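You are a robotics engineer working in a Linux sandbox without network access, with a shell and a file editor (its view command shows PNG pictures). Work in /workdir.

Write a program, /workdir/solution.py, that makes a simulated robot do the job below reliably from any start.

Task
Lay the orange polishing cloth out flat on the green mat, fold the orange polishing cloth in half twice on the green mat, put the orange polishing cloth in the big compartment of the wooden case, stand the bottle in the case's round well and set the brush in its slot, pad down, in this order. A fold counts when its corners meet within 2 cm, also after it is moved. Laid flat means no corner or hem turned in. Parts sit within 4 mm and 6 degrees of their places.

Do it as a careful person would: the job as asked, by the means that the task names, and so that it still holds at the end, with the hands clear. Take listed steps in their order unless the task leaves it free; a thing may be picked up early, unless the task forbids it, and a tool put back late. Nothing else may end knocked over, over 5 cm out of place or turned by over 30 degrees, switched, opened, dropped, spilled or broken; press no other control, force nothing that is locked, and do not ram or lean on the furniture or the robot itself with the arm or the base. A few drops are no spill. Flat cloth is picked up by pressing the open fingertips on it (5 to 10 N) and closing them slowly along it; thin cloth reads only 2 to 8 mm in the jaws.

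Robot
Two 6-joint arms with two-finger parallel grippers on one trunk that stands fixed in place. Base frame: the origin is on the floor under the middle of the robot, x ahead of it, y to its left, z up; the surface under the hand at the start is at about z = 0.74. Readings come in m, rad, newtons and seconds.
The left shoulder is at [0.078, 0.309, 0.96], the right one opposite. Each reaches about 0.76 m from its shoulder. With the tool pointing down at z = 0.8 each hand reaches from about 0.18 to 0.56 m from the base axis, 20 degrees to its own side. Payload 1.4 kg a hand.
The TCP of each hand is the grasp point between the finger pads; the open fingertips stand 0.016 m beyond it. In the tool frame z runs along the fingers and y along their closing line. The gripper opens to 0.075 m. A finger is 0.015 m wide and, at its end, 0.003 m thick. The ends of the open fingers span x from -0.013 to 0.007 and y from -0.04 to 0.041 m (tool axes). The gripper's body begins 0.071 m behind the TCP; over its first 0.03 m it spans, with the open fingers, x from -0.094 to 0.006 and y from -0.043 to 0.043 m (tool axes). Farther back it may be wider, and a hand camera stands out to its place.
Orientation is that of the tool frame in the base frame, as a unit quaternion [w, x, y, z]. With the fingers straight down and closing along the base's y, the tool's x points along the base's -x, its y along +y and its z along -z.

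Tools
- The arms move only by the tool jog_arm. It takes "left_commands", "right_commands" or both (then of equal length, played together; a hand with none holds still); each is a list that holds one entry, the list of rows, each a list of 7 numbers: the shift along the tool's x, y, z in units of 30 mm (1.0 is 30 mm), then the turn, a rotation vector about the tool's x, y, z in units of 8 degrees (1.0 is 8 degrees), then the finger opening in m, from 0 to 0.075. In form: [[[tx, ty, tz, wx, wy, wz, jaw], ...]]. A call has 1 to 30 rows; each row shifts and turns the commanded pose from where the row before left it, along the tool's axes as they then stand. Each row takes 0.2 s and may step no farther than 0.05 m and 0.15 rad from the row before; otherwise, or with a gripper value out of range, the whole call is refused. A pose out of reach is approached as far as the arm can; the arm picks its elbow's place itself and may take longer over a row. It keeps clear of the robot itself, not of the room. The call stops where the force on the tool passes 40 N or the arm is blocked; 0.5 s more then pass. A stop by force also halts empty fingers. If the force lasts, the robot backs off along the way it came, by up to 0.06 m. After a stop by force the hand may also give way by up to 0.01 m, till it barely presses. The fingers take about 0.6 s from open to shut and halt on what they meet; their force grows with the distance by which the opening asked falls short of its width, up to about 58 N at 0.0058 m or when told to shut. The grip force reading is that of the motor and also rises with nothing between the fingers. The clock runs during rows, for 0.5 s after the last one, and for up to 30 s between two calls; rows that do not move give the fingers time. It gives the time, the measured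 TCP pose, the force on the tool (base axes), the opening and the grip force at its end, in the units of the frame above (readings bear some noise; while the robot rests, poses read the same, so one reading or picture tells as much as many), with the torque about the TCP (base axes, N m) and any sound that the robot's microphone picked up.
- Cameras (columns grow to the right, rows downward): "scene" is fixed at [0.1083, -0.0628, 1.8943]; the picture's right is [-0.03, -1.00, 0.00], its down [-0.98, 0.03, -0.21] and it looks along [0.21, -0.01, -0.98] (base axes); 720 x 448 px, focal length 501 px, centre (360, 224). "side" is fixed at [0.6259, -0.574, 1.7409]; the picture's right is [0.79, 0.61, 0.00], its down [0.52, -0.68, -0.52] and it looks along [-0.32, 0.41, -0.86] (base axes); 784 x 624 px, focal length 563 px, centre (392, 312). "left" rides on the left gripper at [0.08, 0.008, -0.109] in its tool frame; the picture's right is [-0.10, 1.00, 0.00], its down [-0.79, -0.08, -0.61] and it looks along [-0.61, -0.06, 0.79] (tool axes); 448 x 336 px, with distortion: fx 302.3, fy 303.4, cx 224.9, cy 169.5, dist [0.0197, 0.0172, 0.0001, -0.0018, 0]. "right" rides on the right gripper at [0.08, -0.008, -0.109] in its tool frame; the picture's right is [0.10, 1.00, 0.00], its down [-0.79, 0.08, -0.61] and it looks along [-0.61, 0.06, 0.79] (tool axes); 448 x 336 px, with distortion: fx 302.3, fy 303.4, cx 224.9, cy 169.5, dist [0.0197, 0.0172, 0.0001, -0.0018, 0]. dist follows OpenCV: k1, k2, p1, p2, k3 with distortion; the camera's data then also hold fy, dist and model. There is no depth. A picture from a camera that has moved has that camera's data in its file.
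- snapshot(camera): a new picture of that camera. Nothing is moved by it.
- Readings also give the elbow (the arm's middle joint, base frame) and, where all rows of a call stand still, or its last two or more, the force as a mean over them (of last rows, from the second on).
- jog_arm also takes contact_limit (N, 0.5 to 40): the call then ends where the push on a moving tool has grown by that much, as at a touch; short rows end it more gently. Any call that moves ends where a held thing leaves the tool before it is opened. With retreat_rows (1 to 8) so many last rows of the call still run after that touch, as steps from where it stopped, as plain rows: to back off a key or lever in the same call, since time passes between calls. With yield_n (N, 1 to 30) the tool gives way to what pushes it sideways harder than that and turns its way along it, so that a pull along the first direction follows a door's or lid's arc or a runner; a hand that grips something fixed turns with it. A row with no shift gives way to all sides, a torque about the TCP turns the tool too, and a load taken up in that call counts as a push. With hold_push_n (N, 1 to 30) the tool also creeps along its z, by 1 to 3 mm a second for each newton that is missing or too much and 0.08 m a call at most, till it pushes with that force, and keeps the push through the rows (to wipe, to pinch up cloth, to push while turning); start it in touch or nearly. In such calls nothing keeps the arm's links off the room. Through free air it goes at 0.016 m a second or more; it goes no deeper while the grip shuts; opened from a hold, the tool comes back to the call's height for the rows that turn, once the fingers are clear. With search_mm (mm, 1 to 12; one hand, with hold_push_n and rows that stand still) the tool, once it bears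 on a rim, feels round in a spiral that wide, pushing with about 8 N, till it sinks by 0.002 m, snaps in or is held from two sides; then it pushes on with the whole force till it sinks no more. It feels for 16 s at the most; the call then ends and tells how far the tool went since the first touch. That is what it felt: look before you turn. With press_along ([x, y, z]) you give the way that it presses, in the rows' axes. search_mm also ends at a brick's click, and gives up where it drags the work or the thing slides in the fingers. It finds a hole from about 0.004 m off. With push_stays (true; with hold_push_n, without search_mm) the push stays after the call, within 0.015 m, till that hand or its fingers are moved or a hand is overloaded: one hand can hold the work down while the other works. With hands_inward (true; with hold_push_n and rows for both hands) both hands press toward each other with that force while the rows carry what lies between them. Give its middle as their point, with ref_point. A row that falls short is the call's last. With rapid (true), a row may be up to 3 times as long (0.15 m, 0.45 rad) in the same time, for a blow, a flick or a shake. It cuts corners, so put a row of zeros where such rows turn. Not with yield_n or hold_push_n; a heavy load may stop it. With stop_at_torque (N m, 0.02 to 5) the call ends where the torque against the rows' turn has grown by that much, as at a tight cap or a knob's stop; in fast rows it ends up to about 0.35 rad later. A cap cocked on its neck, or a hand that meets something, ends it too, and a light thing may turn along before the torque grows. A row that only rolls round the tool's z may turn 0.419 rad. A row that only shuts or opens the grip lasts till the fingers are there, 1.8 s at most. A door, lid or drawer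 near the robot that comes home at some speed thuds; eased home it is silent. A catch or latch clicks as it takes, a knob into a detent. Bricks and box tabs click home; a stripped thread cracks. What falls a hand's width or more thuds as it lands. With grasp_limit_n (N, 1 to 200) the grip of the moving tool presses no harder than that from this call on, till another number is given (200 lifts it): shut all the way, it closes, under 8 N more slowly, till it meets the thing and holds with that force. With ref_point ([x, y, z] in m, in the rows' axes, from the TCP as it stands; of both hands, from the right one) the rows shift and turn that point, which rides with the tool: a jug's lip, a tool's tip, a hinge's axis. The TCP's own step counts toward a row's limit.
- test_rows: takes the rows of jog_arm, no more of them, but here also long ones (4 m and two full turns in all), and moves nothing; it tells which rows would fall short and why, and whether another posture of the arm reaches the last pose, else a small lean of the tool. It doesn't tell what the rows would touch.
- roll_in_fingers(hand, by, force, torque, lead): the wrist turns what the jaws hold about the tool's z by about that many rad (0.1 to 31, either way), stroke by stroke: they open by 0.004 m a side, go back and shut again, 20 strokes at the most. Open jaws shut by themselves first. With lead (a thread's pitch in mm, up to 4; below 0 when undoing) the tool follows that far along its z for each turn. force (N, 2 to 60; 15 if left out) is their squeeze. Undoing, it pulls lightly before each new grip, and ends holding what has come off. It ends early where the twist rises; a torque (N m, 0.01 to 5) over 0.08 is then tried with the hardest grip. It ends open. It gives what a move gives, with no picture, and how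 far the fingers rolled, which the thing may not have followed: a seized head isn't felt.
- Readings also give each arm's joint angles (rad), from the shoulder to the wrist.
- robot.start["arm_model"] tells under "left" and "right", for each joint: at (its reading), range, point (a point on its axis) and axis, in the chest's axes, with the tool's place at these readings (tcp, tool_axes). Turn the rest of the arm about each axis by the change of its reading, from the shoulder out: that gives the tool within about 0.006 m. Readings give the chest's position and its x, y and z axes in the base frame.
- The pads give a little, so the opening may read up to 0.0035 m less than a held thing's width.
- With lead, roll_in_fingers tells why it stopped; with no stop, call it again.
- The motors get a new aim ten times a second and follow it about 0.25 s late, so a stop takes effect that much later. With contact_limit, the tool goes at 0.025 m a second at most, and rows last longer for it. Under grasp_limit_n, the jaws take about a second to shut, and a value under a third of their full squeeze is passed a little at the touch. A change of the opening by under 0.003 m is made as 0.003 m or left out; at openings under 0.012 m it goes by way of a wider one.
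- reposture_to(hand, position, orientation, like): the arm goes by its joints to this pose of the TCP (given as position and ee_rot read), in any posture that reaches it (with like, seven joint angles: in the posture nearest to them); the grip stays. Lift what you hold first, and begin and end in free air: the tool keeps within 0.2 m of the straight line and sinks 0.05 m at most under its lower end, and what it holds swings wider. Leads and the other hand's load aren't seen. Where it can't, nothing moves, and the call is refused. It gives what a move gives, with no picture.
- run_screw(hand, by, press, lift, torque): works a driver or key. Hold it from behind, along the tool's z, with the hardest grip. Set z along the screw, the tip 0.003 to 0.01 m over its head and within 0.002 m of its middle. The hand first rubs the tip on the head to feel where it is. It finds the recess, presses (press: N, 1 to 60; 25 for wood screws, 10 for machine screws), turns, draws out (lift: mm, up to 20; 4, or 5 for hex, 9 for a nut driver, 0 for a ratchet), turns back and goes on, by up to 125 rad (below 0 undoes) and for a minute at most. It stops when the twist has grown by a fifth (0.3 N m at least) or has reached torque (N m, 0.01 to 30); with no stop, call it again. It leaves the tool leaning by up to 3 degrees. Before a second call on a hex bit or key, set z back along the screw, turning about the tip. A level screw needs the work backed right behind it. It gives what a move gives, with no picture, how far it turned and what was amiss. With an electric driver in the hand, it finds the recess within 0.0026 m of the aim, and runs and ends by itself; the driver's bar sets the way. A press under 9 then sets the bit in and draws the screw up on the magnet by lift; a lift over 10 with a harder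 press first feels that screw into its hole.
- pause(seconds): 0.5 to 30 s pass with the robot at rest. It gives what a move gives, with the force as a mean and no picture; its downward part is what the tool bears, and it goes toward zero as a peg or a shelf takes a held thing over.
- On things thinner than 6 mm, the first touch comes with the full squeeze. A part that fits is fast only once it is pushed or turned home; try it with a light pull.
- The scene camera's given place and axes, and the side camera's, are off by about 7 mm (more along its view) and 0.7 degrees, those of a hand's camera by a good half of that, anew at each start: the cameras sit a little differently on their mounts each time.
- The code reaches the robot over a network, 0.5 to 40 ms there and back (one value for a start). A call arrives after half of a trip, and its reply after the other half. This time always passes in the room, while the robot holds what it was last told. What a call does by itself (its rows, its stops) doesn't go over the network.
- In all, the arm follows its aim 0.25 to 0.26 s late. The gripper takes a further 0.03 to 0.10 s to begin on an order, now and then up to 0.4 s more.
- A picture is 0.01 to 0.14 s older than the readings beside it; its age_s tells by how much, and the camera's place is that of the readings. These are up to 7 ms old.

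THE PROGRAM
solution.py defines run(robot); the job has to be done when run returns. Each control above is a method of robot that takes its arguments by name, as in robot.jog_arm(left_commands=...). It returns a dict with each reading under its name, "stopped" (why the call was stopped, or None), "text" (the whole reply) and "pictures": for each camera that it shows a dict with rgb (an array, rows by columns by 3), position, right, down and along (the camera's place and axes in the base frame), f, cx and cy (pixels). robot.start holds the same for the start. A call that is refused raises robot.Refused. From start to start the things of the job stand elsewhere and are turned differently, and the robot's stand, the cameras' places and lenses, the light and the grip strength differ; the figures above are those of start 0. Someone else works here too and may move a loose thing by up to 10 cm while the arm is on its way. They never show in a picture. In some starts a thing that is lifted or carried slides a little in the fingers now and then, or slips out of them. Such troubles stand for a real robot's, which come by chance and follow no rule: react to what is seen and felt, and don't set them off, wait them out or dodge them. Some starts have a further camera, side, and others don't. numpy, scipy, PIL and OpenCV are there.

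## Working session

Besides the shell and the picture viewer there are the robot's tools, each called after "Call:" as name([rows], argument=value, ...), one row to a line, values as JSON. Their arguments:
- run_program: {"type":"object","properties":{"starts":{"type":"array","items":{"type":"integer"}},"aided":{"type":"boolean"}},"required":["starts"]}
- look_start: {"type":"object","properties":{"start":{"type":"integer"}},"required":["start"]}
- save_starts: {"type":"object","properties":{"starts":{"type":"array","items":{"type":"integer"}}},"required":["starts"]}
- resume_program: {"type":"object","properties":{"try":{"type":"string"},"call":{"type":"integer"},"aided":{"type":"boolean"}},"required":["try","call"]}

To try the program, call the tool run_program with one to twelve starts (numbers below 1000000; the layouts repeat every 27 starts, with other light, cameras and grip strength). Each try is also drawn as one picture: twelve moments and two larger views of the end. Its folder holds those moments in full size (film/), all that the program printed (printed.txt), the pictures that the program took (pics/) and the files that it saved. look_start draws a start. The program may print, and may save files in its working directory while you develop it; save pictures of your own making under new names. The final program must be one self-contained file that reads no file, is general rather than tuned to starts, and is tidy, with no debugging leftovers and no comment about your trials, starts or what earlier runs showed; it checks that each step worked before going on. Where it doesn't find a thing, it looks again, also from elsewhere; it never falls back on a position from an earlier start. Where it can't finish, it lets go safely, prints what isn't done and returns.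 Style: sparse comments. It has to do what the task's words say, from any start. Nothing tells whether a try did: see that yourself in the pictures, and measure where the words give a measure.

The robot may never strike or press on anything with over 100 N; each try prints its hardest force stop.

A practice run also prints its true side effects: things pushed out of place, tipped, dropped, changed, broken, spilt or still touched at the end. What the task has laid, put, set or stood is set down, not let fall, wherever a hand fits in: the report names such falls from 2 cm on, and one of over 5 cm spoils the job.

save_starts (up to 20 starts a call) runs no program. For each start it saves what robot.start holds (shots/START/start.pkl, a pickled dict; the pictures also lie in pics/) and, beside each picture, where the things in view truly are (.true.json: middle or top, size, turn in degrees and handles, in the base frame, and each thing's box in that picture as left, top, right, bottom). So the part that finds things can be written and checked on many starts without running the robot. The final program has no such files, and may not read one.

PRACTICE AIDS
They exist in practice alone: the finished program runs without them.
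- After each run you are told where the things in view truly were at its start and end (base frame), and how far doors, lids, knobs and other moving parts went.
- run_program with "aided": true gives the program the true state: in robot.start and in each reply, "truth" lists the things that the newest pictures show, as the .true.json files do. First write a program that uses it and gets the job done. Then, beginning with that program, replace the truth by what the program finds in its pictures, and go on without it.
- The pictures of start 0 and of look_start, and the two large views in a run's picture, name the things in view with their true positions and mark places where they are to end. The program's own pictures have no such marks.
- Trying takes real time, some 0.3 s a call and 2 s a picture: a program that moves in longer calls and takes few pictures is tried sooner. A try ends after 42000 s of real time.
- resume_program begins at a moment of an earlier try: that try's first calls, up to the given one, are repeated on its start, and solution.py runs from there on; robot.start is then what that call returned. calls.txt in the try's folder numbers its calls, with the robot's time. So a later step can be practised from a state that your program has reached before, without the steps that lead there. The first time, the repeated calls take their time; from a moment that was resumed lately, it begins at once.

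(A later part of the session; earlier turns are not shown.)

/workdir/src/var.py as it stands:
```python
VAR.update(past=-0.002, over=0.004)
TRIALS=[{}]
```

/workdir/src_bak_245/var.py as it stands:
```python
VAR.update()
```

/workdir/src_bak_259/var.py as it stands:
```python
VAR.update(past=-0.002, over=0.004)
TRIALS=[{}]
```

View /workdir/view/t.png

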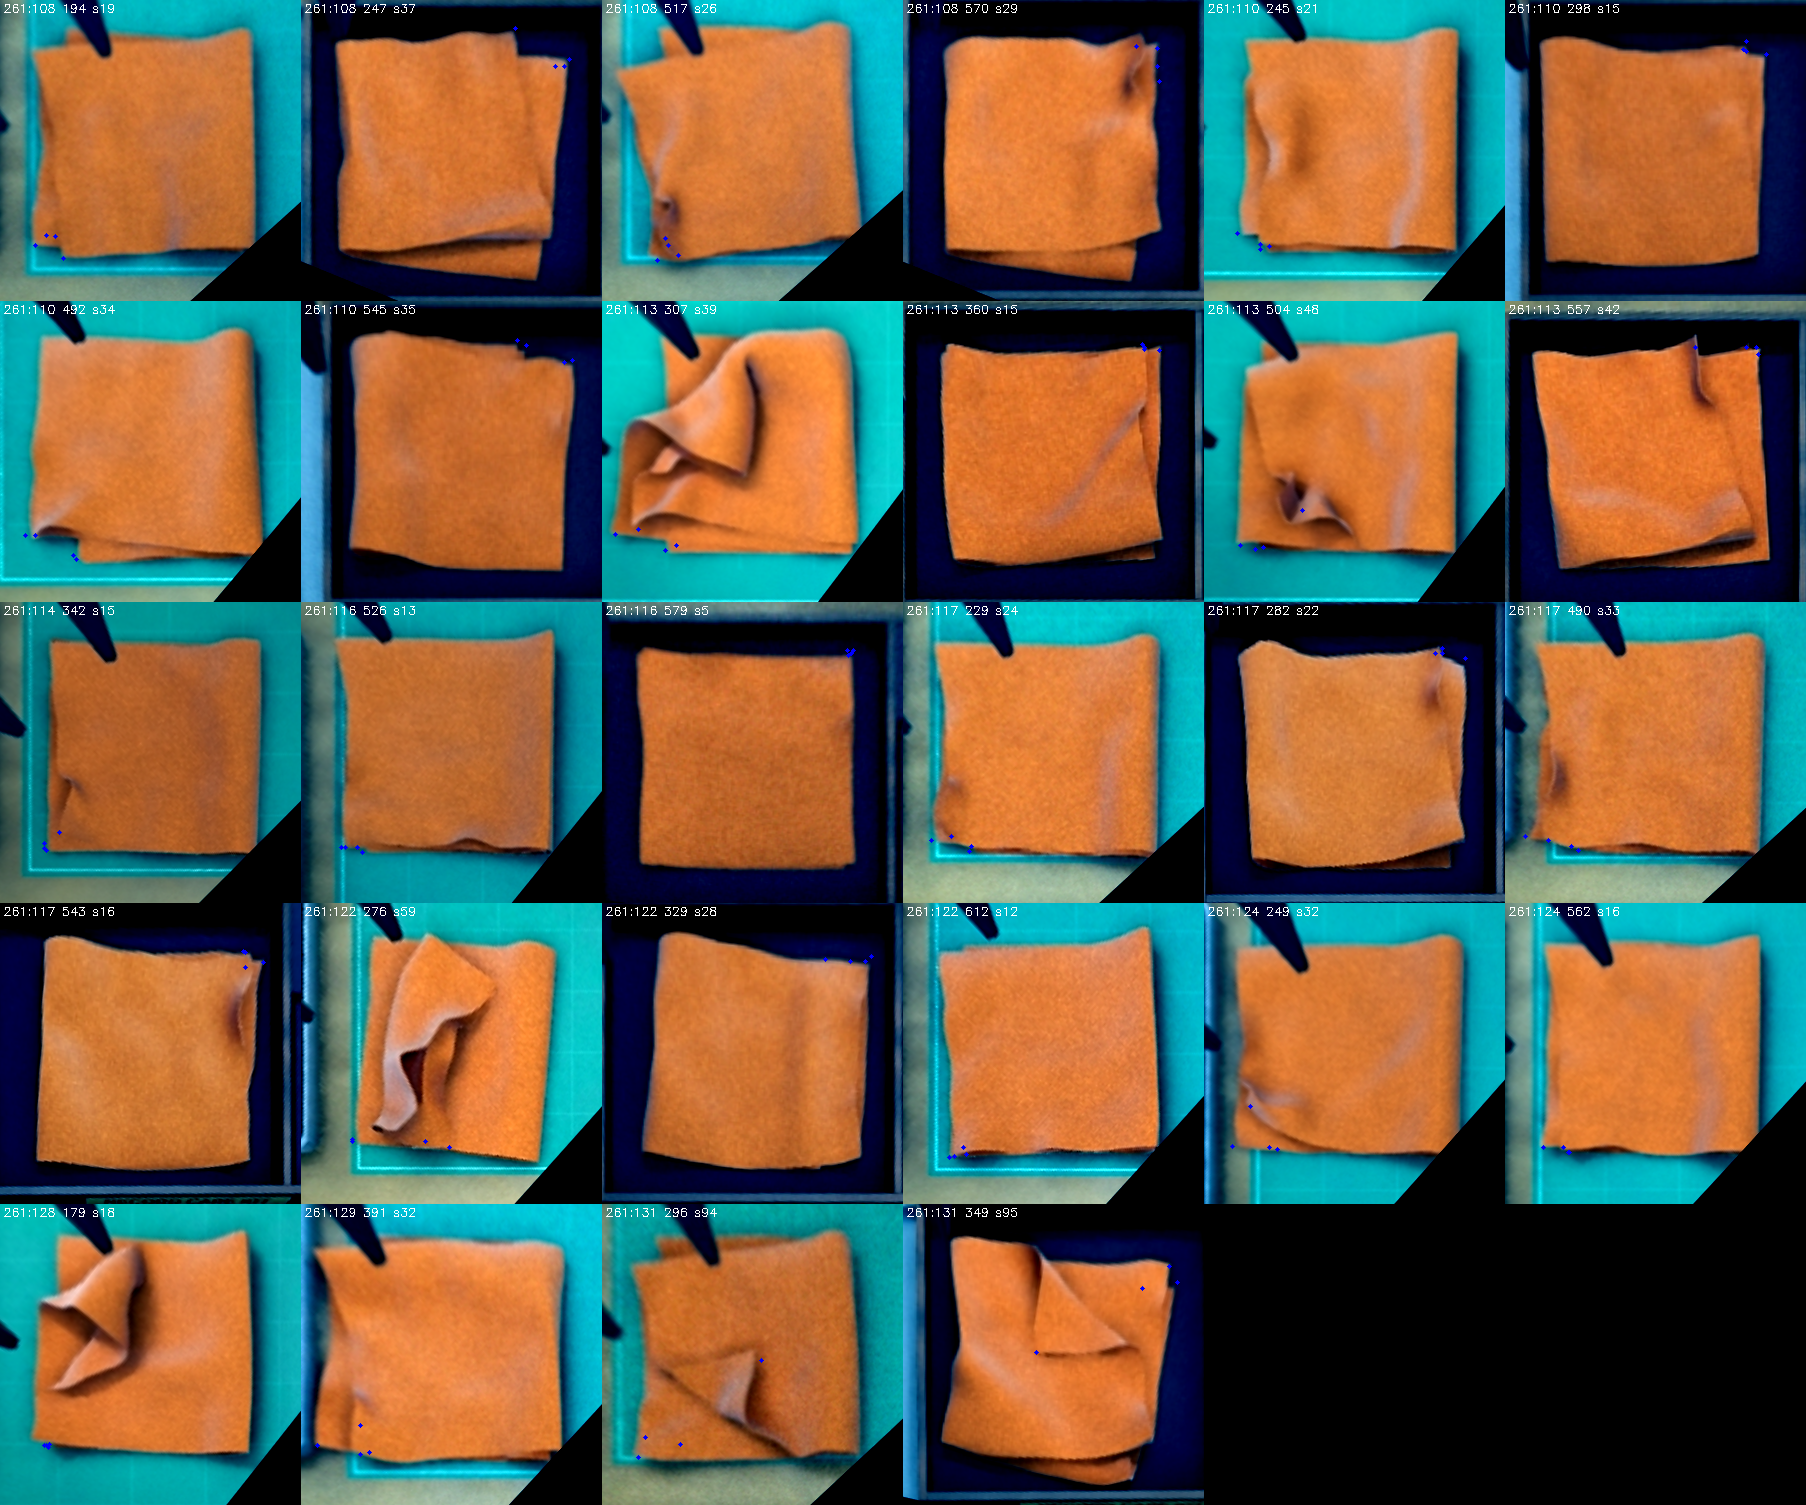

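```bash
cd /workdir && for s in 108 110 113 116 117 122 131; do echo == $s; grep -E "free2|under |wedged|\] bay|PACKED|does not lie|\] pack" runs/261_start$s/log.txt | cut -c1-170; done; cat src/exp108.py; cat tools/v105.sh
```

```text
== 108
  [186] free2  19/19 [[1,5,4],[-5,12,5],[-13,-5,6]] b [-127, 160, 1]
  [231] under  18/18 [[-5,1,3],[-12,-5,6],[4,-13,10]] b [11, -58, 0]
  [236] wedged 0 w84 18/18 [[-5,1,1],[-12,-6,0],[4,-14,2]] b [11, -60, 1]
  [238] bay    37/37 [[-5,0,4],[-8,-4,3],[24,-23,3]] b [18, 292, 10]
[245 375s] pack None open 0.28 top 28 [[18,287,14],[22,284,14],[41,316,13],[18,292,10]] w [252, 250]
[247 377s] PACKED True 37/37 open 0.28 top 28 [[18,287,14],[22,284,14],[41,316,13],[18,292,10]] w [750, 250]
  setback fold_twice the right hand did not get under both layers
  [509] free2  14/26 [[-4,-2,5],[-13,5,17],[-10,-8,23]] b [-134, 151, 1]
  [554] under  20/31 [[2,-4,5],[-4,-12,19],[15,-7,26]] b [11, -59, 1]
  [559] wedged 0 w28 16/25 [[2,-4,3],[-7,-14,13],[6,-13,21]] b [11, -61, 1]
  [561] bay    24/30 [[0,9,0],[1,-10,8],[14,-11,17]] b [15, 289, 11]
[568 927s] pack None open 0.28 top 29 [[27,302,27],[15,289,11],[6,288,12],[26,289,19]] w [248, 250]
[570 929s] PACKED True 25/29 open 0.28 top 29 [[27,302,27],[15,289,11],[6,288,12],[26,289,19]] w [750, 250]
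== 110
  [237] free2  21/21 [[2,-5,1],[10,14,0],[3,0,8]] b [-133, 128, 1]
  [282] under  21/21 [[4,2,0],[-16,9,0],[2,2,3]] b [25, -53, 1]
  [287] wedged 0 w33 20/20 [[4,3,1],[-15,8,0],[1,2,4]] b [25, -53, 1]
  [289] bay    15/15 [[3,5,1],[-11,9,2],[0,6,5]] b [34, 310, 11]
[296 491s] pack None open 0.27 top 31 [[34,311,11],[28,311,16],[26,299,13],[29,313,12]] w [253, 246]
  again the cloth does not lie folded in the case
  [484] free2  34/34 [[2,2,0],[15,30,0],[15,24,6]] b [-136, 125, 1]
  [529] under  34/34 [[-2,2,2],[-31,15,0],[-26,16,7]] b [32, -41, 1]
  [534] wedged 0 w40 34/34 [[-2,2,0],[-31,15,0],[-26,15,5]] b [32, -41, 1]
  [536] bay    34/34 [[5,-3,1],[-27,8,0],[-22,9,3]] b [37, 319, 11]
[543 918s] pack None open 0.27 top 32 [[24,302,14],[34,325,11],[37,330,12],[25,297,11]] w [253, 244]
  again the cloth does not lie folded in the case
== 113
  setback fold_twice the right hand did not get under both layers
  [299] free2  38/39 [[-3,7,0],[8,37,9],[10,23,10]] b [-113, 81, 1]
  [344] under  37/38 [[-5,-3,1],[-37,5,9],[-26,3,5]] b [24, -45, 1]
  [349] wedged 0 w32 30/32 [[-5,-4,0],[-30,5,9],[-19,4,6]] b [25, -53, 1]
  [351] bay    11/15 [[1,-2,0],[-9,2,11],[0,1,8]] b [30, 297, 11]
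[358 588s] pack None open 0.26 top 32 [[32,298,11],[30,297,11],[29,297,19],[28,288,22]] w [254, 251]
[360 590s] PACKED True 11/15 open 0.26 top 32 [[32,298,11],[30,297,11],[29,297,19],[28,288,22]] w [751, 251]
  [496] free2  43/48 [[1,-5,11],[2,9,9],[22,-29,32]] b [-116, 94, 1]
  [541] under  31/33 [[2,0,7],[-10,3,7],[21,5,17]] b [26, -56, 1]
  [546] wedged 0 w23 25/26 [[3,0,9],[-10,2,7],[14,7,17]] b [26, -56, 1]
  [548] bay    40/45 [[7,1,12],[0,4,12],[40,1,20]] b [36, 291, 11]
[555 931s] pack None open 0.26 top 30 [[32,291,23],[36,329,30],[36,292,11],[36,298,23]] w [248, 248]
  again the cloth does not lie folded in the case
== 116
  setback fold_twice the right hand did not get under both layers
  setback fold_twice the right hand did not get under both layers
  setback fold_twice the right hand did not get under both layers
  setback fold_twice the right hand did not get under both layers
  setback fold_twice the right hand did not get under both layers
  setback fold_twice the right hand did not get under both layers
  setback fold_twice the right hand did not get under both layers
  setback fold_twice the right hand did not get under both layers
  [518] free2  13/13 [[3,3,0],[3,13,1],[3,10,4]] b [-78, 160, 1]
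  [563] under  11/14 [[-1,2,1],[-11,2,3],[-10,4,9]] b [23, -52, 1]
  [568] wedged 0 w36 12/12 [[-2,3,0],[-12,2,1],[-11,4,4]] b [23, -52, 1]
  [570] bay    4/6 [[-1,3,2],[-4,0,2],[-3,3,4]] b [32, 291, 10]
[577 940s] pack None open 0.26 top 25 [[30,288,14],[32,287,12],[29,290,12],[32,291,11]] w [252, 250]
[579 942s] PACKED True 4/5 open 0.26 top 25 [[30,288,14],[32,287,12],[29,290,12],[32,291,11]] w [750, 250]
== 117
  [221] free2  24/24 [[3,-1,1],[7,23,0],[9,11,17]] b [-145, 152, 1]
  [266] under  24/24 [[2,3,1],[-22,6,0],[-9,8,17]] b [18, -50, 1]
  [271] wedged 0 w26 24/24 [[1,4,0],[-23,6,-2],[-9,8,13]] b [19, -50, 3]
  [273] bay    18/22 [[1,3,0],[-14,6,-3],[4,3,9]] b [29, 296, 14]
[280 444s] pack [317, 123, 157, 143] open 0.27 top 29 [[26,300,23],[29,296,14],[26,296,14],[23,282,11]] w [253, 246]
[282 446s] PACKED True 18/22 open 0.27 top 29 [[26,300,23],[29,296,14],[26,296,14],[23,282,11]] w [750, 246]
  setback fold_twice the right hand did not get under both layers
  setback fold_twice the right hand did not get under both layers
  [482] free2  33/33 [[-2,-4,0],[7,28,3],[4,14,12]] b [-141, 161, 1]
  [527] under  32/33 [[4,-2,1],[-27,5,9],[-12,3,12]] b [10, -53, 0]
  [532] wedged 0 w31 32/32 [[4,-2,1],[-27,3,0],[-14,3,9]] b [10, -53, 1]
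  [534] bay    13/17 [[-1,1,0],[-11,7,5],[-1,9,14]] b [23, 288, 13]
[541 891s] pack [323, 149, 121, 109] open 0.27 top 31 [[23,288,13],[13,287,26],[16,276,18],[22,287,13]] w [250, 250]
[543 893s] PACKED True 14/16 open 0.27 top 31 [[23,288,13],[13,287,26],[16,276,18],[22,287,13]] w [750, 250]
== 122
  [268] free2  58/66 [[-1,0,1],[7,-8,48],[-5,-58,6]] b [-130, 175, 1]
  [313] under  61/63 [[1,-1,2],[57,2,17],[61,-4,14]] b [21, -55, 0]
  [318] wedged 0 w30 61/64 [[0,-1,1],[58,4,22],[61,-3,19]] b [20, -57, 1]
  [320] bay    28/28 [[15,-1,1],[-13,-3,0],[-10,0,1]] b [20, 293, 11]
[327 554s] pack None open 0.26 top 32 [[20,292,11],[20,283,12],[23,279,11],[21,307,12]] w [250, 248]
[329 556s] PACKED True 28/28 open 0.26 top 32 [[20,292,11],[20,283,12],[23,279,11],[21,307,12]] w [747, 248]
  [604] free2  10/12 [[4,2,4],[-2,10,6],[-1,7,7]] b [-138, 153, 1]
== 131
  setback fold_twice the right hand did not get under both layers
  setback fold_twice the right hand did not get under both layers
  setback fold_twice the right hand did not get under both layers
  [288] free2  94/94 [[-3,-21,7],[-12,4,11],[48,-69,15]] b [-135, 156, 3]
  [333] under  93/93 [[18,-8,4],[-5,-11,11],[69,45,8]] b [0, -62, 1]
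  [338] wedged 0 w28 94/95 [[19,-8,5],[-4,-12,8],[70,46,12]] b [-2, -65, 2]
  [340] bay    95/95 [[22,4,5],[6,-9,8],[85,42,3]] b [6, 288, 12]
[347 561s] pack [260, 139, 134, 115] open 0.26 top 38 [[3,288,12],[0,309,16],[13,293,19],[-39,373,16]] w [250, 250]
[349 563s] PACKED True 95/95 open 0.26 top 38 [[3,288,12],[0,309,16],[13,293,19],[-39,373,16]] w [749, 250]
VAR.update(lean=1.2, bite=0.022, gap=0.075, rise=0.044, back=0.066, over=0.0, follow=0.5, mx=0.012, my=0.012, gam=0.2, share=1, fly=0.004, push=17, mouth=0.04, dx=0.0, inset=0.032, past=-0.004, top=0.08, mid=0.0, low=0.014, show='under back shut up over down open')
def hem_corner(shape, centre, yaw, side):
    ahead, outward = way(yaw), way(yaw + side * np.pi / 2)
    hem, end = rim(shape, centre + 0.085 * outward, -ahead), rim(shape, centre - 0.025 * ahead, outward)
    return end + (hem - end) @ ahead * ahead
def pics(rig, what, yaw):
    if what in VAR['show']: keep(rig, 'f', [rig.look(rig.right)], **({'focus': VAR['focus']} if what in 'under back shut' else {})); print('   %-5s' % what, 'tip', mm([*rig.mat.local(tip(rig.right)), tip(rig.right)[2], rig.right.width * 10]), str(mm(own(rig)[rig.order[2:]] - tip(rig.right) - at([0, 0]))).replace(' ', ''))
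def take_end(rig, shape, corner, yaw):
    helper, arm = rig.arms
    ahead, left, closing, ridge = (way(yaw + a) for a in (0, np.pi / 2, VAR['gam'], VAR['gam'] + np.pi / 2))
    gap, rise, back, bite, mouth = (VAR[k] for k in ('gap', 'rise', 'back', 'bite', 'mouth'))
    middle = corner + VAR['mx'] * ahead + VAR['my'] * left + gap / 2 * closing
    crest = cross(middle - corner - 0.4 * bite * left, ridge) / cross(ahead, ridge)
    level = max((tool(heading(-ridge), tilt) for tilt in np.arange(0.47, 0.72, 0.04)), key=lambda R: min(0.1, helper.margin(tipped(middle + 0.02 * closing, 0, R))))
    def shift(width): return (VAR['share'] - 0.5) * (gap - width) * closing
    def arching(height, width=gap, back=0.0): return tipped(middle + shift(width) + back * ridge, height, level)
    def shovel(s, height, arch=rise, width=mouth):
        x = crest - VAR['follow'] * (arch - rise) / 2
        R, toe = tool(yaw, 0, VAR['lean']), np.array([-0.003, -width / 2 - 0.003, TIP])
        return at(corner + shift(arch) + s * left + (x + VAR['dx']) * ahead, height) - R @ toe, R
    crest -= 0.013
    must(rig.swing({helper: arching(0.06, back=0.04), arm: shovel(-0.035, 0.05)}, jaw=gap))
    arm.jaw = mouth
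    must(rig.move({helper: [arching(0.03, back=0.01), arching(0.008)], arm: [shovel(-0.025, h) for h in (0.03, 0.008)]}, speed=0.1))
    rig.send({helper: [(helper.pressing(arching(0, j), f), j) for f, j in [(f, gap) for f in np.linspace(0, VAR['push'], 4)] + [(VAR['push'], j) for j in np.linspace(gap, rise, 7)]]})
    VAR['focus'] = at(corner + shift(rise) + crest * ahead, 0.012); pics(rig, 'und', yaw)
    rig.move({arm: [shovel(s, VAR['fly']) for s in (-0.014, bite + VAR['over'])]}, speed=0.05, rest=1)
    pics(rig, 'under', yaw)
    widths = np.linspace(rise, back, 6)
    rig.send({helper: [(helper.pressing(arching(0, j), VAR['push'] * 0.6), j) for j in widths], arm: [(arm.nominal(shovel(bite + VAR['over'], VAR['fly'], j)), mouth) for j in widths]})
    rig.move({arm: shovel(bite, VAR['fly'], back)}, speed=0.05)
    pics(rig, 'back', yaw)
    rig.send({arm: [(arm.nominal(shovel(bite, VAR['fly'] + 0.2 * (mouth - w), back, w)), w) for w in np.r_[np.linspace(mouth, 0, 5)[1:], 0, 0]]})
    rig.move({helper: [arching(0.01, back), arching(0.04, back, 0.02), arching(0.07, back=0.17)]}, speed=0.15)
    rig.park(helper)
    pics(rig, 'shut', yaw)
def fold_twice(rig, shape):
    arm, bite = rig.right, VAR['bite']
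    centre, yaw, _ = shape.misfit(STRIP)
    ahead, left = way(yaw), way(yaw + np.pi / 2)
    corner = hem_corner(shape, centre, yaw, -1)
    take_end(rig, shape, corner, yaw)
    goal = hem_corner(survey(rig), centre, yaw, 1); print('  corner', mm(rig.mat.local(corner)), 'goal', mm(rig.mat.local(goal)))
    first = tip(arm)[:2]
    last = goal + (first - corner) @ ahead * ahead + (VAR['past'] - bite) * left
    def held(xy, height, lean):
        poses = (tipped(xy, height, tool(yaw, 0, l)) for l in np.arange(lean, 1.3, 0.04))
        return next(pose for pose in poses if arm.margin(pose) > 0.08)
    def arc(a, b):
        must(rig.move({arm: [held(first + (last - first) * (1 - np.cos(t)) / 2, VAR['top'] * np.sin(t) + VAR['low'], np.interp(t, (0, 1.3, np.pi), (VAR['lean'], VAR['mid'], -0.2))) for t in np.linspace(a, b, abs(b - a) + 1) * np.pi / 12]}, speed=0.125, rest=1))
    arc(1, 6); pics(rig, 'up', yaw)
    if VAR.get('trial') or arm.width < 0.0018:
        first = first + 0.004 * ahead; arc(6, 0)
        rig.move({arm: held(first - 0.004 * left, 0.012, VAR['lean'])}, jaw=0.014, rest=1)
        return rig.move({arm: [held(first - 0.037 * left, 0.012, VAR['lean']), held(first - 0.047 * left, 0.05, VAR['lean'])]}, speed=0.1)
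    arc(7, 10); pics(rig, 'over', yaw)
    arc(11, 12); pics(rig, 'down', yaw)
    rig.grip([arm], 0.02, 3)
    pics(rig, 'open', yaw)
    rig.move({arm: [held(last + s * left, h, -0.2) for s, h in ((0.012, 0.016), (0.03, 0.018), (0.035, 0.05))]}, speed=0.06)
    rel(rig, 'free2', yaw)
def main(robot):
    global LIMIT
    LIMIT = 9999
    rig = begin(robot)
    shape = survey(rig)
    c = own(rig); rig.order = list(np.lexsort((c[:, 2], c[:, 1] < c[:, 1].mean())))
    base = dict(VAR)
    for t in TRIALS:
        VAR.update(base); VAR.update(t, trial=t is not TRIALS[-1]); print(t)
        fold_twice(rig, shape); rig.park(); shape = survey(rig); say(rig, 'laid')
    keep(rig, 'f', [inspect(rig, rig.right, at(shape.centre), 0.12)]); rig.park()
TRIALS = [{}]
echo "VAR.update($1)" > src/var.py; echo "$2" >> src/var.py
python3 tools/build.py $(cat tools/ALL) ${EXP:-exp105} var @241_start131:164 @241_start109:203 @241_start113:164 @241_start116:174 @241_start129:233 @241_start114:219 @241_start108:168 $MORE
```

```bash
cd /workdir && cat src/g_stow.py; grep -n "bottle" runs/261_start114/log.txt | head -12
```

```text
# ---------------------------------------------------------------- stowing the bottle and the brush

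def inspect(rig, arm, point, height=0.15):
    """A picture from the hand, taken as steeply over the point as the arm can."""
    for tilt in np.arange(-0.1, 1.0, 0.05):
        R = tool(arm.bearing(point), tilt)
        sight, p = R @ unit([-0.42, 0, 1]), point - R @ arm.lens
        pose = p + sight * (TABLE + height - (p + R @ POINT)[2]) / sight[2], R
        if arm.margin(pose) > 0.1 and clear(rig, pose):
            break
    rig.swing({arm: pose})
    return rig.look(arm)


def vantages(rig):
    """Ever new sets of pictures: from the fixed cameras, then from the hand at several places."""
    for spot in (None, None, (0, 0.3), (0, 0.5), (0.15, 0.55), (0.15, 0.3), None):
        if spot is None:
            rig.park()
            yield rig.overview() + [rig.look(rig.left)]
        else:
            yield [inspect(rig, rig.left, at(rig.mat.point(*spot)), 0.22)]


def locate_case(rig):
    for views in vantages(rig):
        rig.case = find_case(rig, views)
        if rig.case:
            rig.obstacles = [(rig.case.point(TRAY_CENTRE), np.abs(rig.case.R[:2, :2]) @ TRAY_HALF, 0.035)]
            return views
    raise Failed("the case is not to be seen")


def locate(rig, kind):
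    """The thing as the hand's camera shows it from close by."""
    find = find_bottle if kind is Bottle else find_brush
    for views in chain([locate_case(rig)], vantages(rig)):
        found = sorted((t for view in views for t in find(rig, view)), key=lambda t: -t.score - t.faintest)
        for thing in found[:2]:
            tell(rig, 'coarse', thing)  # DEV
            view = inspect(rig, rig.left, thing.p + thing.R[:, 2] * 0.03)
            thing.fit(view, 0.006, 0.06)
            tell(rig, 'close', thing, view)  # DEV
            if thing.shows(view) or thing.fit(view, 0.005, 0.1, 0.005, 0.12).shows(view):
                return thing
    raise Failed("the %s is not to be seen" % kind.name)


def settle(rig, arm, pose, within, **options):
    """Goes to the pose and makes up for what the soft joints leave."""
    if not rig.move({arm: pose}, rest=1, **options):
        return False
    for _ in range(4):
        (p, R), miss = arm.aim, pose[0] - arm.pose[0]
        if norm(miss * [1, 1, 0.4]) < within or norm(miss) > 0.008:
            break
        rig.move({arm: (p + 0.8 * miss, R)}, rest=1)
    print('     settle', _, np.round((pose[0] - arm.pose[0]) * 1000, 1))  # DEV
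    return norm(pose[0] - arm.pose[0]) < 0.005


def holding(thing, hold):
    """The tool's pose for this pose of the thing; `hold` is the tool's pose in the thing's frame."""
    return thing.p + thing.R @ hold[0], thing.R @ hold[1]


def hold_of(thing, pose):
    return thing.R.T @ (pose[0] - thing.p), thing.R.T @ pose[1]


def held(kind, hold, pose):
    R = pose[1] @ hold[1].T
    return kind(pose[0] - R @ hold[0], R)


def raised(pose, height):
    return pose[0] + UP * height, pose[1]


def upright(rig, kind, xy, height):
    yaw = rig.left.bearing(xy) if kind is Bottle else wrap(heading(rig.case.R[:, 0]), np.pi)
    return kind(at(xy, height), rot([0, 0, yaw]))


def berth(rig, kind, height=FLOOR):
    return upright(rig, kind, rig.case.point(WELL if kind is Bottle else SLOT), height)


def route(rig, thing, detour):
    """Poses on the way to the berth; the detour leads low round the case instead of over the cloth."""
    kind, (x, y) = type(thing), rig.case.local(thing.p)
    if detour and kind is Bottle and (y > 0.135 or x > 0.11):
        low = 0.022 if support(rig, thing.p) or y < 0.23 and x < 0.11 else 0.012
        stops = [(x, y, low), (0.128, min(y, 0.25), low), (0.128, WELL[1], low), (0.128, WELL[1], 0.046)]
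        stops = [upright(rig, kind, rig.case.point(stop[:2]), stop[2]) for stop in stops]
        return stops + [berth(rig, kind, 0.046)]
    return [kind(at(thing.p, 0.06), thing.R), berth(rig, kind, 0.06), berth(rig, kind, 0.046)]


def plan_grasp(rig, thing):
    """A hold, and a route, that the arm can keep from end to end."""
    arm, kind = rig.left, type(thing)
    ahead = way(arm.bearing(thing.p))
    if kind is Bottle:
        side = unit(np.cross(thing.R[:, 2], np.r_[ahead, 0]))
        thing.R = np.c_[np.cross(side, thing.R[:, 2]), side, thing.R[:, 2]]
    elif thing.R[:2, 0] @ ahead < 0:
        thing.R = thing.R @ rot([0, 0, np.pi])
    for detour, most in ((True, 0.75), (False, 1.0)):
        stops = route(rig, thing, detour)
        for tilt in np.arange(0.3, most, 0.05):
            hold = UP * kind.handle, tool(0, tilt)
            if min(arm.margin(holding(t, hold)) for t in [thing, berth(rig, kind), *stops]) > 0.13:
                print('   tilt', tilt, detour)  # DEV
                return hold, detour
    raise Failed("the %s is out of reach" % kind.name)


def pick(rig, thing, hold):
    """Grips the thing, making sure on the way that it is still there; returns the hold as it came out."""
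    arm = rig.left
    for back, go in ((0.075, rig.swing), (0.03, rig.move)):
        p, R = holding(thing, hold)
        go({arm: (p - R[:, 2] * back, R)}, jaw=thing.gap, rest=1)
        view = rig.look(arm)
        if not thing.refound(view, 0.004):
            return None
        tell(rig, 'near', thing, view)  # DEV
    if not settle(rig, arm, holding(thing, hold), 0.0015, speed=0.06):
        return None
    rig.grip([arm], 0, 2, grasp_limit_n=25)
    print('   width', arm.width, arm.grip)  # DEV
    view = rig.look(arm)
    if not (0.026 < arm.width < 0.036 and thing.refound(view, 0.002)):
        return None
    tell(rig, 'gripped', thing, view)  # DEV
    arm.holding = SOLID
    return hold_of(thing, arm.pose)


def review(rig, kind, hold):
    """Looks at the held thing over its berth: corrects the case's pose and returns the hold as it now is."""
    view = rig.look(rig.left)
    tell(rig, 'expected', held(kind, hold, view.tool))  # DEV
    near, far = (held(kind, hold, view.tool).fit(view, 0.001 * k, 0.01 * (kind is Brush), 0.004 * k, 0.03 * k)
                 for k in (1, 3))
    thing = far if far.score > near.score + 0.08 else near
    tell(rig, 'carried', thing, view)  # DEV
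    view.hide(thing.p + thing.bulk @ thing.R.T)
    rig.case.fit(view, 0.003, 0.005)
    tell(rig, 'case', rig.case)  # DEV
    return hold_of(thing, view.tool) if thing.shows(view) and rig.case.score > 0.3 else None


def leaning(goal, shift, height, roll, pitch):
    """The thing over its berth, its toe dipped and shifted towards the nearest walls."""
    R = goal.R @ rot(goal.lean * [0, pitch, 0]) @ rot(goal.lean * [roll, 0, 0])
    toe = goal.p + goal.R @ (goal.toe - goal.play * shift) + UP * (goal.mouth - FLOOR + height)
    return type(goal)(toe - R @ goal.toe, R)


def insert(rig, kind, hold):
    """Dips one edge of the held thing into its berth, sets it against the wall, rights it and lets it down."""
    arm, goal, depth = rig.left, berth(rig, kind), kind.mouth - FLOOR
    above, entered = (-1, 0.003, 1, 1, 0), (0, -0.01, 0, 0, 1.2)
    settle(rig, arm, holding(leaning(goal, *above[:4]), hold), 0.001, speed=0.08)
    slack = (arm.aim[0] - arm.pose[0]) * [1, 1, 0]

    def follow(*path):
        steps = []
        for *stage, push in np.vstack([np.linspace(a, b, 4)[1:] for a, b in zip(path, path[1:])]):
            p, R = holding(leaning(goal, *stage), hold)
            steps.append((arm.pressing((p + slack * stage[3], R), push, -hold[0] @ hold[1]), 0))
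        rig.send({arm: steps + steps[-1:]})
        print('      path', np.round(1000 * (held(kind, hold, arm.pose).p - goal.p), 1), arm.force)  # DEV
        return held(kind, hold, arm.pose).p[2] - goal.p[2]

    return (follow(above, (-1, -0.005, 1, 1, 1.2), (0.75, -0.006, 1, 1, 1.2), (0.65, -0.007, 0, 1, 1.2),
                   (0.5, -0.009, 0, 0.3, 1.2), entered) < depth - 0.004
            and follow(entered, (-0.35, -depth - 0.004, 0, 0, 1.5)) < 0.004)


def withdraw(rig, kind):
    arm = rig.left
    arm.holding = 0.0
    rig.grip([arm], 0.041, 2, grasp_limit_n=200)
    rig.move({arm: raised(arm.pose, 0.03)}, speed=0.08)
    here = tip(arm)
    rig.move({arm: reach(rig, arm, here[:2], 0.13, facing(arm.aim[1]), np.arccos(-arm.aim[1][2, 2]))}, jaw=kind.gap)


def is_stowed(rig, kind):
    view = inspect(rig, rig.left, berth(rig, kind, 0.04).p)
    thing = berth(rig, kind)
    thing.sunk = kind.mouth - FLOOR
    shown = thing.fit(view, 0.004, 0.03 * (kind is Brush)).shows(view)
    tell(rig, 'end', thing, view)  # DEV
    view.hide(thing.p + thing.bulk @ thing.R.T)
    rig.case.fit(view, 0.004, 0.01)
    tell(rig, 'case', rig.case)  # DEV
    goal = berth(rig, kind)
    print('      off', np.round(1000 * (thing.p - goal.p), 1))  # DEV
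    return shown and norm(thing.p - goal.p) < 0.0035 and (kind is Bottle or norm(thing.R[:, 0] - goal.R[:, 0]) < 0.07)


def stow(rig, kind):
    arm = rig.left
    for _ in range(8):
        thing = locate(rig, kind)
        if norm(thing.p - berth(rig, kind).p) < 0.008 and is_stowed(rig, kind):
            return
        hold, detour = plan_grasp(rig, thing)
        try:
            hold = pick(rig, thing, hold)
            if hold:
                stops = route(rig, thing, detour)
                rig.move({arm: [holding(stop, hold) for stop in stops]}, speed=0.13, rest=1)
                say(rig, 'over')  # DEV
                for _ in range(3):
                    seen = review(rig, kind, hold)
                    if seen and insert(rig, kind, seen):
                        break
                    rig.move({arm: holding(berth(rig, kind, 0.046), seen or hold)}, speed=0.08, rest=1)
                else:
                    back = [holding(stop, seen or hold) for stop in stops[::-1] + [thing]]
                    rig.move({arm: back}, speed=0.13, rest=1)
        except Setback:
            print('SLIPPED')  # DEV
            hold = None
        withdraw(rig, kind)
        if hold and is_stowed(rig, kind):
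            say(rig, 'stowed')  # DEV
            return
    raise Failed("the %s would not go into its place" % kind.name)
84:  [492] coarse    bottle err [-0.3  0.3  0. ] s0.70 tilt 0.0/0 yaw 0.0/115.0 in case [64, 269, 49]
85:  [494] close     bottle err [-2.8 -0.8  0. ] s0.65 tilt 0.0/0 yaw -0.8/115.0 in case [64, 269, 49]
89:  [496] near      bottle err [-3.5  0.9  0. ] s0.64 tilt 0.0/0 yaw 22.2/115.0 in case [64, 269, 49]
91:  [498] near      bottle err [-4.7  0.9  0. ] s0.64 tilt 0.0/0 yaw 22.2/115.0 in case [64, 269, 49]
93:  [506] coarse    bottle err [-0.6  0.7  0. ] s0.69 tilt 0.0/0 yaw 0.0/118.0 in case [67, 261, 49]
94:  [508] close     bottle err [-2.4 -0.7  0. ] s0.63 tilt 0.0/0 yaw 0.7/118.0 in case [67, 261, 49]
98:  [510] near      bottle err [-4.2  1.7  0. ] s0.64 tilt 0.0/0 yaw 21.1/118.0 in case [67, 261, 49]
100:  [512] near      bottle err [-4.2  0.9  0. ] s0.64 tilt 0.0/0 yaw 21.1/118.0 in case [67, 261, 49]
102:  [520] coarse    bottle err [-0.7  0.7  0. ] s0.70 tilt 0.0/0 yaw 0.0/122.0 in case [70, 253, 49]
103:  [522] close     bottle err [-3.1 -0.8  0. ] s0.63 tilt 0.0/0 yaw 1.3/122.0 in case [70, 253, 49]
107:  [524] near      bottle err [-4.3  1.4  0. ] s0.64 tilt 0.0/0 yaw 20.1/122.0 in case [70, 253, 49]
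109:  [526] near      bottle err [-4.4  0.8  0. ] s0.64 tilt 0.0/0 yaw 20.1/122.0 in case [70, 253, 49]
```

```bash
cd /workdir && sed -n 78,104p runs/261_start114/log.txt | cut -c1-200; sed -n '492,503p' runs/261_start114/calls.txt | cut -c1-260; grep -h "settle" runs/261_*/log.txt | awk '{print}' | sort | uniq -c | sort -k3 | tail -50
```

```text
[460 804s] wiped 24 0.69 open 0.69 top 31 [[-39,160,1],[60,-61,1],[-163,-125,1],[-60,69,1]] w [0, 0]
[468 820s] wiped 297 0.70 open 0.71 top 31 [[-40,159,1],[61,-71,1],[-164,-126,1],[-58,66,1]] w [0, 0]
[468 820s] relay 1 open 0.71 top 31 [[-40,159,1],[61,-71,1],[-164,-126,1],[-58,66,1]] w [0, 0]
   take left [17, 144] c0 miss 3 body -0.8 tilt 0.30 gap 46 w 23
   take right [47, -83] c1 miss 2 body 0.8 tilt 0.30 gap 46 w 26
FAILED dev limit
  [492] coarse    bottle err [-0.3  0.3  0. ] s0.70 tilt 0.0/0 yaw 0.0/115.0 in case [64, 269, 49]
  [494] close     bottle err [-2.8 -0.8  0. ] s0.65 tilt 0.0/0 yaw -0.8/115.0 in case [64, 269, 49]
      band [-0.573 -0.945 -1.649] 0.65 0.52
   tilt 0.3 True
      band [-0.78  -1.076 -1.618] 0.64 0.56
  [496] near      bottle err [-3.5  0.9  0. ] s0.64 tilt 0.0/0 yaw 22.2/115.0 in case [64, 269, 49]
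      band [-0.814 -1.09  -1.773] 0.64 0.57
  [498] near      bottle err [-4.7  0.9  0. ] s0.64 tilt 0.0/0 yaw 22.2/115.0 in case [64, 269, 49]
     settle 0 [ 0.4 12.9  0.3]
  [506] coarse    bottle err [-0.6  0.7  0. ] s0.69 tilt 0.0/0 yaw 0.0/118.0 in case [67, 261, 49]
  [508] close     bottle err [-2.4 -0.7  0. ] s0.63 tilt 0.0/0 yaw 0.7/118.0 in case [67, 261, 49]
      band [-0.616 -0.99  -1.381] 0.63 0.54
   tilt 0.3 True
      band [-0.765 -1.074 -1.535] 0.64 0.56
  [510] near      bottle err [-4.2  1.7  0. ] s0.64 tilt 0.0/0 yaw 21.1/118.0 in case [67, 261, 49]
      band [-0.791 -1.105 -1.679] 0.64 0.57
  [512] near      bottle err [-4.2  0.9  0. ] s0.64 tilt 0.0/0 yaw 21.1/118.0 in case [67, 261, 49]
     settle 0 [ 0.8 12.7  1.7]
  [520] coarse    bottle err [-0.7  0.7  0. ] s0.70 tilt 0.0/0 yaw 0.0/122.0 in case [70, 253, 49]
  [522] close     bottle err [-3.1 -0.8  0. ] s0.63 tilt 0.0/0 yaw 1.3/122.0 in case [70, 253, 49]
      band [-0.62  -1.006 -1.504] 0.63 0.54
492 860.2 s snapshot
493 871.4 s jog_arm
494 871.4 s snapshot
495 872.7 s jog_arm
496 872.7 s snapshot
497 874.0 s jog_arm
498 874.0 s snapshot
499 875.5 s jog_arm
500 876.9 s jog_arm
501 877.8 s jog_arm
502 878.7 s jog_arm
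503 880.6 s jog_arm
      1      settle 0 [3.3 0.5 7.8]
      1      settle 1 [ 0.  -0.2 -0.8]
      1      settle 1 [ 0.1 -0.4 -0. ]
      1      settle 1 [ 0.9  0.1 -0.2]
      1      settle 1 [-0.  1. -0.]
      1      settle 1 [-0.1  0.1 -1.1]
      1      settle 1 [-0.1 -0.3 -0.1]
      1      settle 1 [-0.2  0.8 -0.5]
      1      settle 1 [-0.3 -0.5  1.1]
      1      settle 1 [-0.3 -0.7 -0.2]
      1      settle 1 [-0.3 -1.3 -0.2]
      1      settle 1 [-0.3 -1.4 -0.5]
      1      settle 1 [-0.7 -1.  -0. ]
      1      settle 1 [-0.8 -0.   0.3]
      1      settle 1 [-1.  -0.8 -0.3]
      1      settle 1 [0.6 1.2 0.3]
      1      settle 1 [1.  0.5 0.9]
      1      settle 2 [ 0.  -0.1  0.1]
      1      settle 2 [ 0.2 -0.2 -0.1]
      1      settle 2 [ 0.2 -1.4 -0.4]
      1      settle 2 [ 0.4 -0.2  0.3]
      1      settle 2 [ 0.5  0.2 -1. ]
      1      settle 2 [ 0.7 -0.3  0.7]
      1      settle 2 [ 0.8 -0.2  1.2]
      1      settle 2 [-0.1  1.  -0.4]
      1      settle 2 [-0.1 -0.8  0. ]
      1      settle 2 [-0.3 -0.2  1.2]
      1      settle 2 [-0.4  0.2 -0.6]
      1      settle 2 [-0.4  0.5  0.4]
      1      settle 2 [-0.4 -0.8 -0.3]
      1      settle 2 [-0.4 -1.2 -0.4]
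      1      settle 2 [-0.5  0.6 -0.8]
      1      settle 2 [-0.5 -1.  -0.6]
      1      settle 2 [-0.6 -0.5  1.1]
      1      settle 2 [-0.7 -0.8 -1.3]
      1      settle 2 [-0.8  0.6  0.1]
      1      settle 2 [-0.9 -0.1 -0.8]
      1      settle 2 [-1.4 -0.4  0. ]
      1      settle 3 [ 0.   0.4 -0.9]
      1      settle 3 [ 0.  -0.1 -0.1]
      1      settle 3 [ 0.2  0.2 -0.2]
      1      settle 3 [ 0.3  0.5 -0.1]
      1      settle 3 [ 0.6 -0.2 -0.2]
      1      settle 3 [-0.2  0.5 -0.9]
      1      settle 3 [-0.2 -0.4 -0.4]
      1      settle 3 [-0.3  0.1  1. ]
      1      settle 3 [-0.4 -0.4 -0.1]
      1      settle 3 [-0.6  0.6 -0.3]
      1      settle 3 [-1.   0.4 -2.1]
      1      settle 3 [0.6 0.1 1.4]
```

```bash
cd /workdir && sed -n '/^class Arm/,/^class Mat/p' src/a_core.py | head -190; sed -n '/    def send/,/    def look/p' src/a_core.py
```

```text
class Arm:
    """Kinematics of one arm, as read from the motors and as calibrated against the mat."""

    def __init__(self, side, start):
        self.side = side
        self.sign = s = 1 if side == "left" else -1
        self.base = np.array([0.06, 0.3 * s])
        self.pivots = np.array([[0.06, 0, 0.9191], [0.08, 0, 0.96], [0.08, 0, 1.224], [0.325, 0, 1.284],
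                                [0.3645, 0, 1.21], [0.325, 0, 1.1747]]) + [0, 0.3 * s, 0]
        self.axes = np.array([[0, 0, -s], [0, 1, 0], [0, 1, 0], [0, 1, 0], [s, 0, 0], [0, 0, s]], float)
        self.rest_tcp = np.array([0.281, 0.3 * s, 1.0437])
        self.lens = np.array([0.0802, 0.0078, -0.1102] if s > 0 else [0.0792, -0.0067, -0.1089])
        self.lens_axes = rot(np.radians([-28.45, -31.36, 91.71] if s > 0 else [-30.55, -27.72, 81.04]))
        self.error = np.zeros(len(PRIOR))
        self.jaw = OPEN
        self.holding = 0.0
        self.body = 0.0
        self.astray = False
        self.read(start)
        self.command = self.reading

    def read(self, reply):
        w, x, y, z = reply[self.side + "_ee_rot"]
        self.reading = (np.array(reply[self.side + "_position"], float),
                        Rotation.from_quat([x, y, z, w]).as_matrix())
        self.q = np.array(reply[self.side + "_joint angles"], float)[[0, 1, 3, 4, 5, 6]]
        self.width = reply[self.side + "_grip_width"]
        self.grip = reply[self.side + "_grasp_force"]
        self.force = np.array(reply.get(self.side + "_mean force", reply[self.side + "_wrist_force"]), float)

    def chain(self, q, R=np.eye(3), t=np.zeros(3)):
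        pivots, axes = np.zeros((6, 3)), np.zeros((6, 3))
        for i, (o, a) in enumerate(zip(self.pivots, self.axes)):
            pivots[i], axes[i] = R @ o + t, R @ a
            turn = rot(a * (q[i] - REST[i]))
            R, t = R @ turn, t + R @ (o - turn @ o)
        return (R @ self.rest_tcp + t, R @ DOWN), pivots, axes

    def joints(self, pose):
        """Joint angles for a pose, and how far each stays inside its range."""
        p, R = pose
        w = p + R @ WRIST - [*self.base, 0.96]
        yaw = np.arctan2(w[1], w[0])
        M = rot([0, 0, -yaw]) @ R @ DOWN
        pitch, swing = np.arctan2(M[0, 2], M[2, 2]), np.arcsin(np.clip(-M[1, 2], -1, 1))
        roll = np.arctan2(M[1, 0], M[1, 1])
        r, z = np.hypot(w[0], w[1]) - 0.02 + 0.074 * np.sin(pitch), w[2] + 0.074 * np.cos(pitch)
        upper, fore = 0.264, np.hypot(0.245, 0.06)
        c = (r * r + z * z - upper ** 2 - fore ** 2) / (2 * upper * fore)
        bend = np.arccos(np.clip(c, -1, 1))
        shoulder = np.arctan2(r, z) - np.arctan2(fore * np.sin(bend), upper + fore * np.cos(bend))
        elbow = bend - np.arctan2(0.245, 0.06)
        s = self.sign
        q = np.array([-s * yaw, shoulder, elbow, pitch - shoulder - elbow, s * swing, s * roll]) + REST
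        slack = q - LOW
        slack[2] = 1.07 * (0.966 - c)
        return q, np.minimum(slack, HIGH - q)

    def true_chain(self, q):
        (p, R), o, a = self.chain(q)
        wrist = p + R @ WRIST
        masses = np.array([1.2, 1.0, 0.45, 0.4, 0.35, 0.75])
        centres = np.array([(o[1] + o[2]) / 2, (o[2] + o[3]) / 2, o[3], (o[3] + wrist) / 2, wrist,
                            p + R @ [-0.035, 0, -0.09]])
        load = np.zeros(6)
        for i, first in ((1, 0), (2, 1), (3, 3), (4, 4)):
            arm = masses[first:] @ (centres[first:] - o[i])
            load[i] = 9.81 * (a[i, 1] * arm[0] - a[i, 0] * arm[1])
        e = self.error
        # Of the base's error, less shows as the elbow straightens; the mat's share of it stays.
        own, tilt = np.array([e[6:9] @ [-0.084, 0.18, 0.24] + e[17], e[18], e[2]]), np.array([e[3], e[4], 0])
        lever, slip = np.cross(a[2], o[3] - o[2]), own + np.cross(tilt, o[3] - o[0])
        shown = (1 + (slip @ (o[3] - o[1]) / (0.155 * abs(lever @ (o[3] - o[1])) + 1e-5)) ** 20) ** -0.05
        R = rot(shown * tilt - (1 - shown) * e[19] * UP)
        q = q + e[5:11] + SAG * load + PLAY * np.tanh(load / 0.1)
        return self.chain(q, R, e[:3] - (1 - shown) * own + o[0] - R @ o[0])

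    def true(self, pose):
        """Where the tool really is when the motors read `pose`."""
        q = self.joints(pose)[0]
        (p0, R0), (p1, R1) = self.chain(q)[0], self.true_chain(q)[0]
        return p1 + pose[0] - p0, R1 @ rot(rotvec(R0.T @ pose[1]))

    def nominal(self, pose):
        guess = pose
        for _ in range(6):
            p, R = self.true(guess)
            guess = guess[0] + pose[0] - p, rot(rotvec(pose[1] @ R.T @ guess[1]))
            if norm(pose[0] - p) < 0.0005:
                break
        return guess

    def margin(self, pose):
        rough = self.joints(pose)[1].min()
        return self.joints(self.nominal(pose))[1].min() if -0.2 < rough < 0.35 else rough

    @property
    def pose(self):
        return self.true(self.reading)

    @property
    def aim(self):
        return self.true(self.command)

    def pressing(self, pose, newtons, point=(0, 0, TIP)):
        """The command under which this point of the tool at `pose` bears straight down with this force."""
        q = self.joints(self.nominal(pose))[0]
        (p, R), o, a = self.chain(q)
        return self.chain(q - newtons * np.cross(a, p + R @ point - o)[:, 2] / STIFFNESS)[0]

    def bearing(self, xy):
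        return heading(np.asarray(xy)[:2] - self.base)

    def camera(self, pose):
        e = self.error
        return pose[0] + pose[1] @ (self.lens + e[11:14]), pose[1] @ self.lens_axes @ rot(e[14:17])

    def place(self, view):
        """Gives a hand picture the true pose of its camera."""
        if not hasattr(view, "reading"):
            R = view.R @ self.lens_axes.T
            view.reading = (view.pos - R @ self.lens, R)
        view.tool = self.true(view.reading)
        view.pos, view.R = self.camera(view.tool)
        return view

    def slopes(self, view):
        """The twist of the camera for a change of each part of the error."""
        q, error, twists = self.joints(view.reading)[0], self.error, []
        p0, R0 = self.camera(self.true_chain(q)[0])
        for self.error in error + 1e-4 * np.eye(len(error)):
            p, R = self.camera(self.true_chain(q)[0])
            twists.append([*(p - p0), *(R @ R0.T)[[2, 0, 1], [1, 2, 0]]])
        self.error = error
        return np.array(twists).T / 1e-4

    def calibrate(self, views, mat):
        edges = [(v, v.rays(uv)) for v in views for uv in [mat_edge(v)] if len(uv) > 10]
        tips = find_fingertips(views)
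        if len(edges) < 4:
            return False
        loose = np.linalg.inv(np.diag(np.repeat([0.0004, 0.0012], 3) ** 2))
        self.error = np.zeros(len(PRIOR))
        for k in range(22):
            H, g = np.diag(1 / PRIOR ** 2), -self.error / PRIOR ** 2
            misses = []
            for view, rays in edges:
                self.place(view)
                r, J = mat.misfit(view.pos, view.R, rays)
                misses.append(np.abs(r))
                T = self.slopes(view)
                Jw = J / (1.44 * (max(1.0, 40 * 0.7 ** k) ** 2 + r ** 2))[:, None]
                keep = T.T @ loose @ np.linalg.inv(loose + J.T @ Jw)
                H += keep @ J.T @ Jw @ T
                g -= keep @ Jw.T @ r
            for tip, ray in zip(FINGERTIPS, tips):
                axes = self.lens_axes @ rot(self.error[14:17])
                c = axes.T @ (tip - self.lens - self.error[11:14])
                P = np.array([[1, 0, -c[0] / c[2]], [0, 1, -c[1] / c[2]]]) / c[2] / 0.0018
                J = np.zeros((2, len(PRIOR)))
                J[:, 11:14], J[:, 14:17] = -P @ axes.T, P @ np.cross(np.eye(3), c)
                r = (c[:2] / c[2] - ray[:2] / ray[2]) / 0.0018
                w = 1 / (1 + (norm(r) / max(4.0, 100 * 0.5 ** k)) ** 2)
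                H += w * J.T @ J
                g -= w * J.T @ r
            step = np.linalg.solve(H, g)
            self.error = self.error + step * min(1, 4 * 0.85 ** k, 3 / np.abs(step / PRIOR).max())
        for view in views:
            self.place(view)
        self.fit = np.median(np.concatenate(misses))
        return self.fit < 0.8


def find_fingertips(views):
    light = np.median([v.rgb.astype(np.float32).sum(2) for v in views], 0)
    found = []
    for left in (90, 250):
        patch = light[85:190, left:left + 110]
        dark = cv2.resize(patch, None, fx=4, fy=4) < np.percentile(patch, [3, 60]).mean()
        v, u = np.nonzero(largest(dark))
        top = v < v.min() + 6
        found.append([(u[top].mean() + 0.5) / 4 - 0.5 + left, v.min() / 4 + 84.5])
    return views[0].rays(found)


def largest(mask):
    labels, count = ndi.label(mask)
    return labels == np.argmax(np.bincount(labels[mask])) if count else mask


    def send(self, plan, **options):
        """Plays lists of (nominal pose, jaw); returns whether all of it was carried out, or very nearly."""
        steps = [{arm: own[min(i, len(own) - 1)] for arm, own in plan.items()}
                 for i in range(max(len(own) for own in plan.values()))]
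        halts = 0
        while steps:
            done, halt = self.jog(steps, **options)
            if halt:
                halts += 1
                short = [float(metres) for metres in re.findall(r"short by ([\d.]+) m", halt)]
                if halts > 6 or "left the tool" not in halt and max(short, default=1) > 0.02:
                    return False
                done = done if short else max(done - 1, 0)
            steps = steps[done:]
        return True

    def move(self, goals, speed=0.2, jaw=None, rest=0, **options):
        """Takes each arm through its list of true poses, all in step, on straight lines."""
        goals = {arm: [poses] if isinstance(poses, tuple) else poses for arm, poses in goals.items()}
        plan = {arm: [] for arm in goals}
        last = {arm: arm.aim for arm in goals}
        for i in range(max(len(poses) for poses in goals.values())):
            ends = {arm: poses[min(i, len(poses) - 1)] for arm, poses in goals.items()}
            count = max(max(norm(ends[a][0] - last[a][0]) / (0.2 * min(speed, 0.21)),
                            norm(rotvec(last[a][1].T @ ends[a][1])) / min(0.125, speed)) for a in goals)
            count = max(1, int(np.ceil(count)))
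            for arm in goals:
                width = arm.jaw if jaw is None else jaw
                plan[arm] += [(arm.nominal(blend(last[arm], ends[arm], (k + 1) / count)), width)
                              for k in range(count)]
            last = ends
        for steps in plan.values():
            steps += steps[-1:] * rest
        return self.send(plan, **options)

    def swing(self, goals, jaw=None, rest=1):
        """Like move, but through free air by the joints, so that no pose on the way is out of reach."""
        spans = {arm: (arm.joints(arm.command)[0], arm.joints(arm.nominal(pose))[0]) for arm, pose in goals.items()}
        count = 1
        for arm, (q0, q1) in spans.items():
            poses = [arm.chain(q0 + (q1 - q0) * t)[0] for t in np.linspace(0, 1, 9)]
            for (p0, R0), (p1, R1) in zip(poses, poses[1:]):
                count = max(count, int(np.ceil(8 * max(norm(p1 - p0) / 0.045, norm(rotvec(R0.T @ R1)) / 0.14))))
        plan = {arm: [] for arm in spans}
        for (arm, (q0, q1)), k in product(spans.items(), range(count + rest)):
            p, R = arm.chain(q0 + (np.clip(q1, LOW + 0.02, HIGH - 0.02) - q0) * min(k + 1, count) / count)[0]
            lift = max(TABLE + 0.045 - p[2] - TIP * R[2, 2], 0)
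            plan[arm].append(((p + lift * UP, R), arm.jaw if jaw is None else jaw))
        return self.send(plan)

    def grip(self, arms, jaw, rows=1, **options):
        return self.send({arm: [(arm.command, arm.jaw + (jaw - arm.jaw) * (k + 1) / rows) for k in range(rows)]
                          for arm in arms}, **options)

    def look(self, camera):
```

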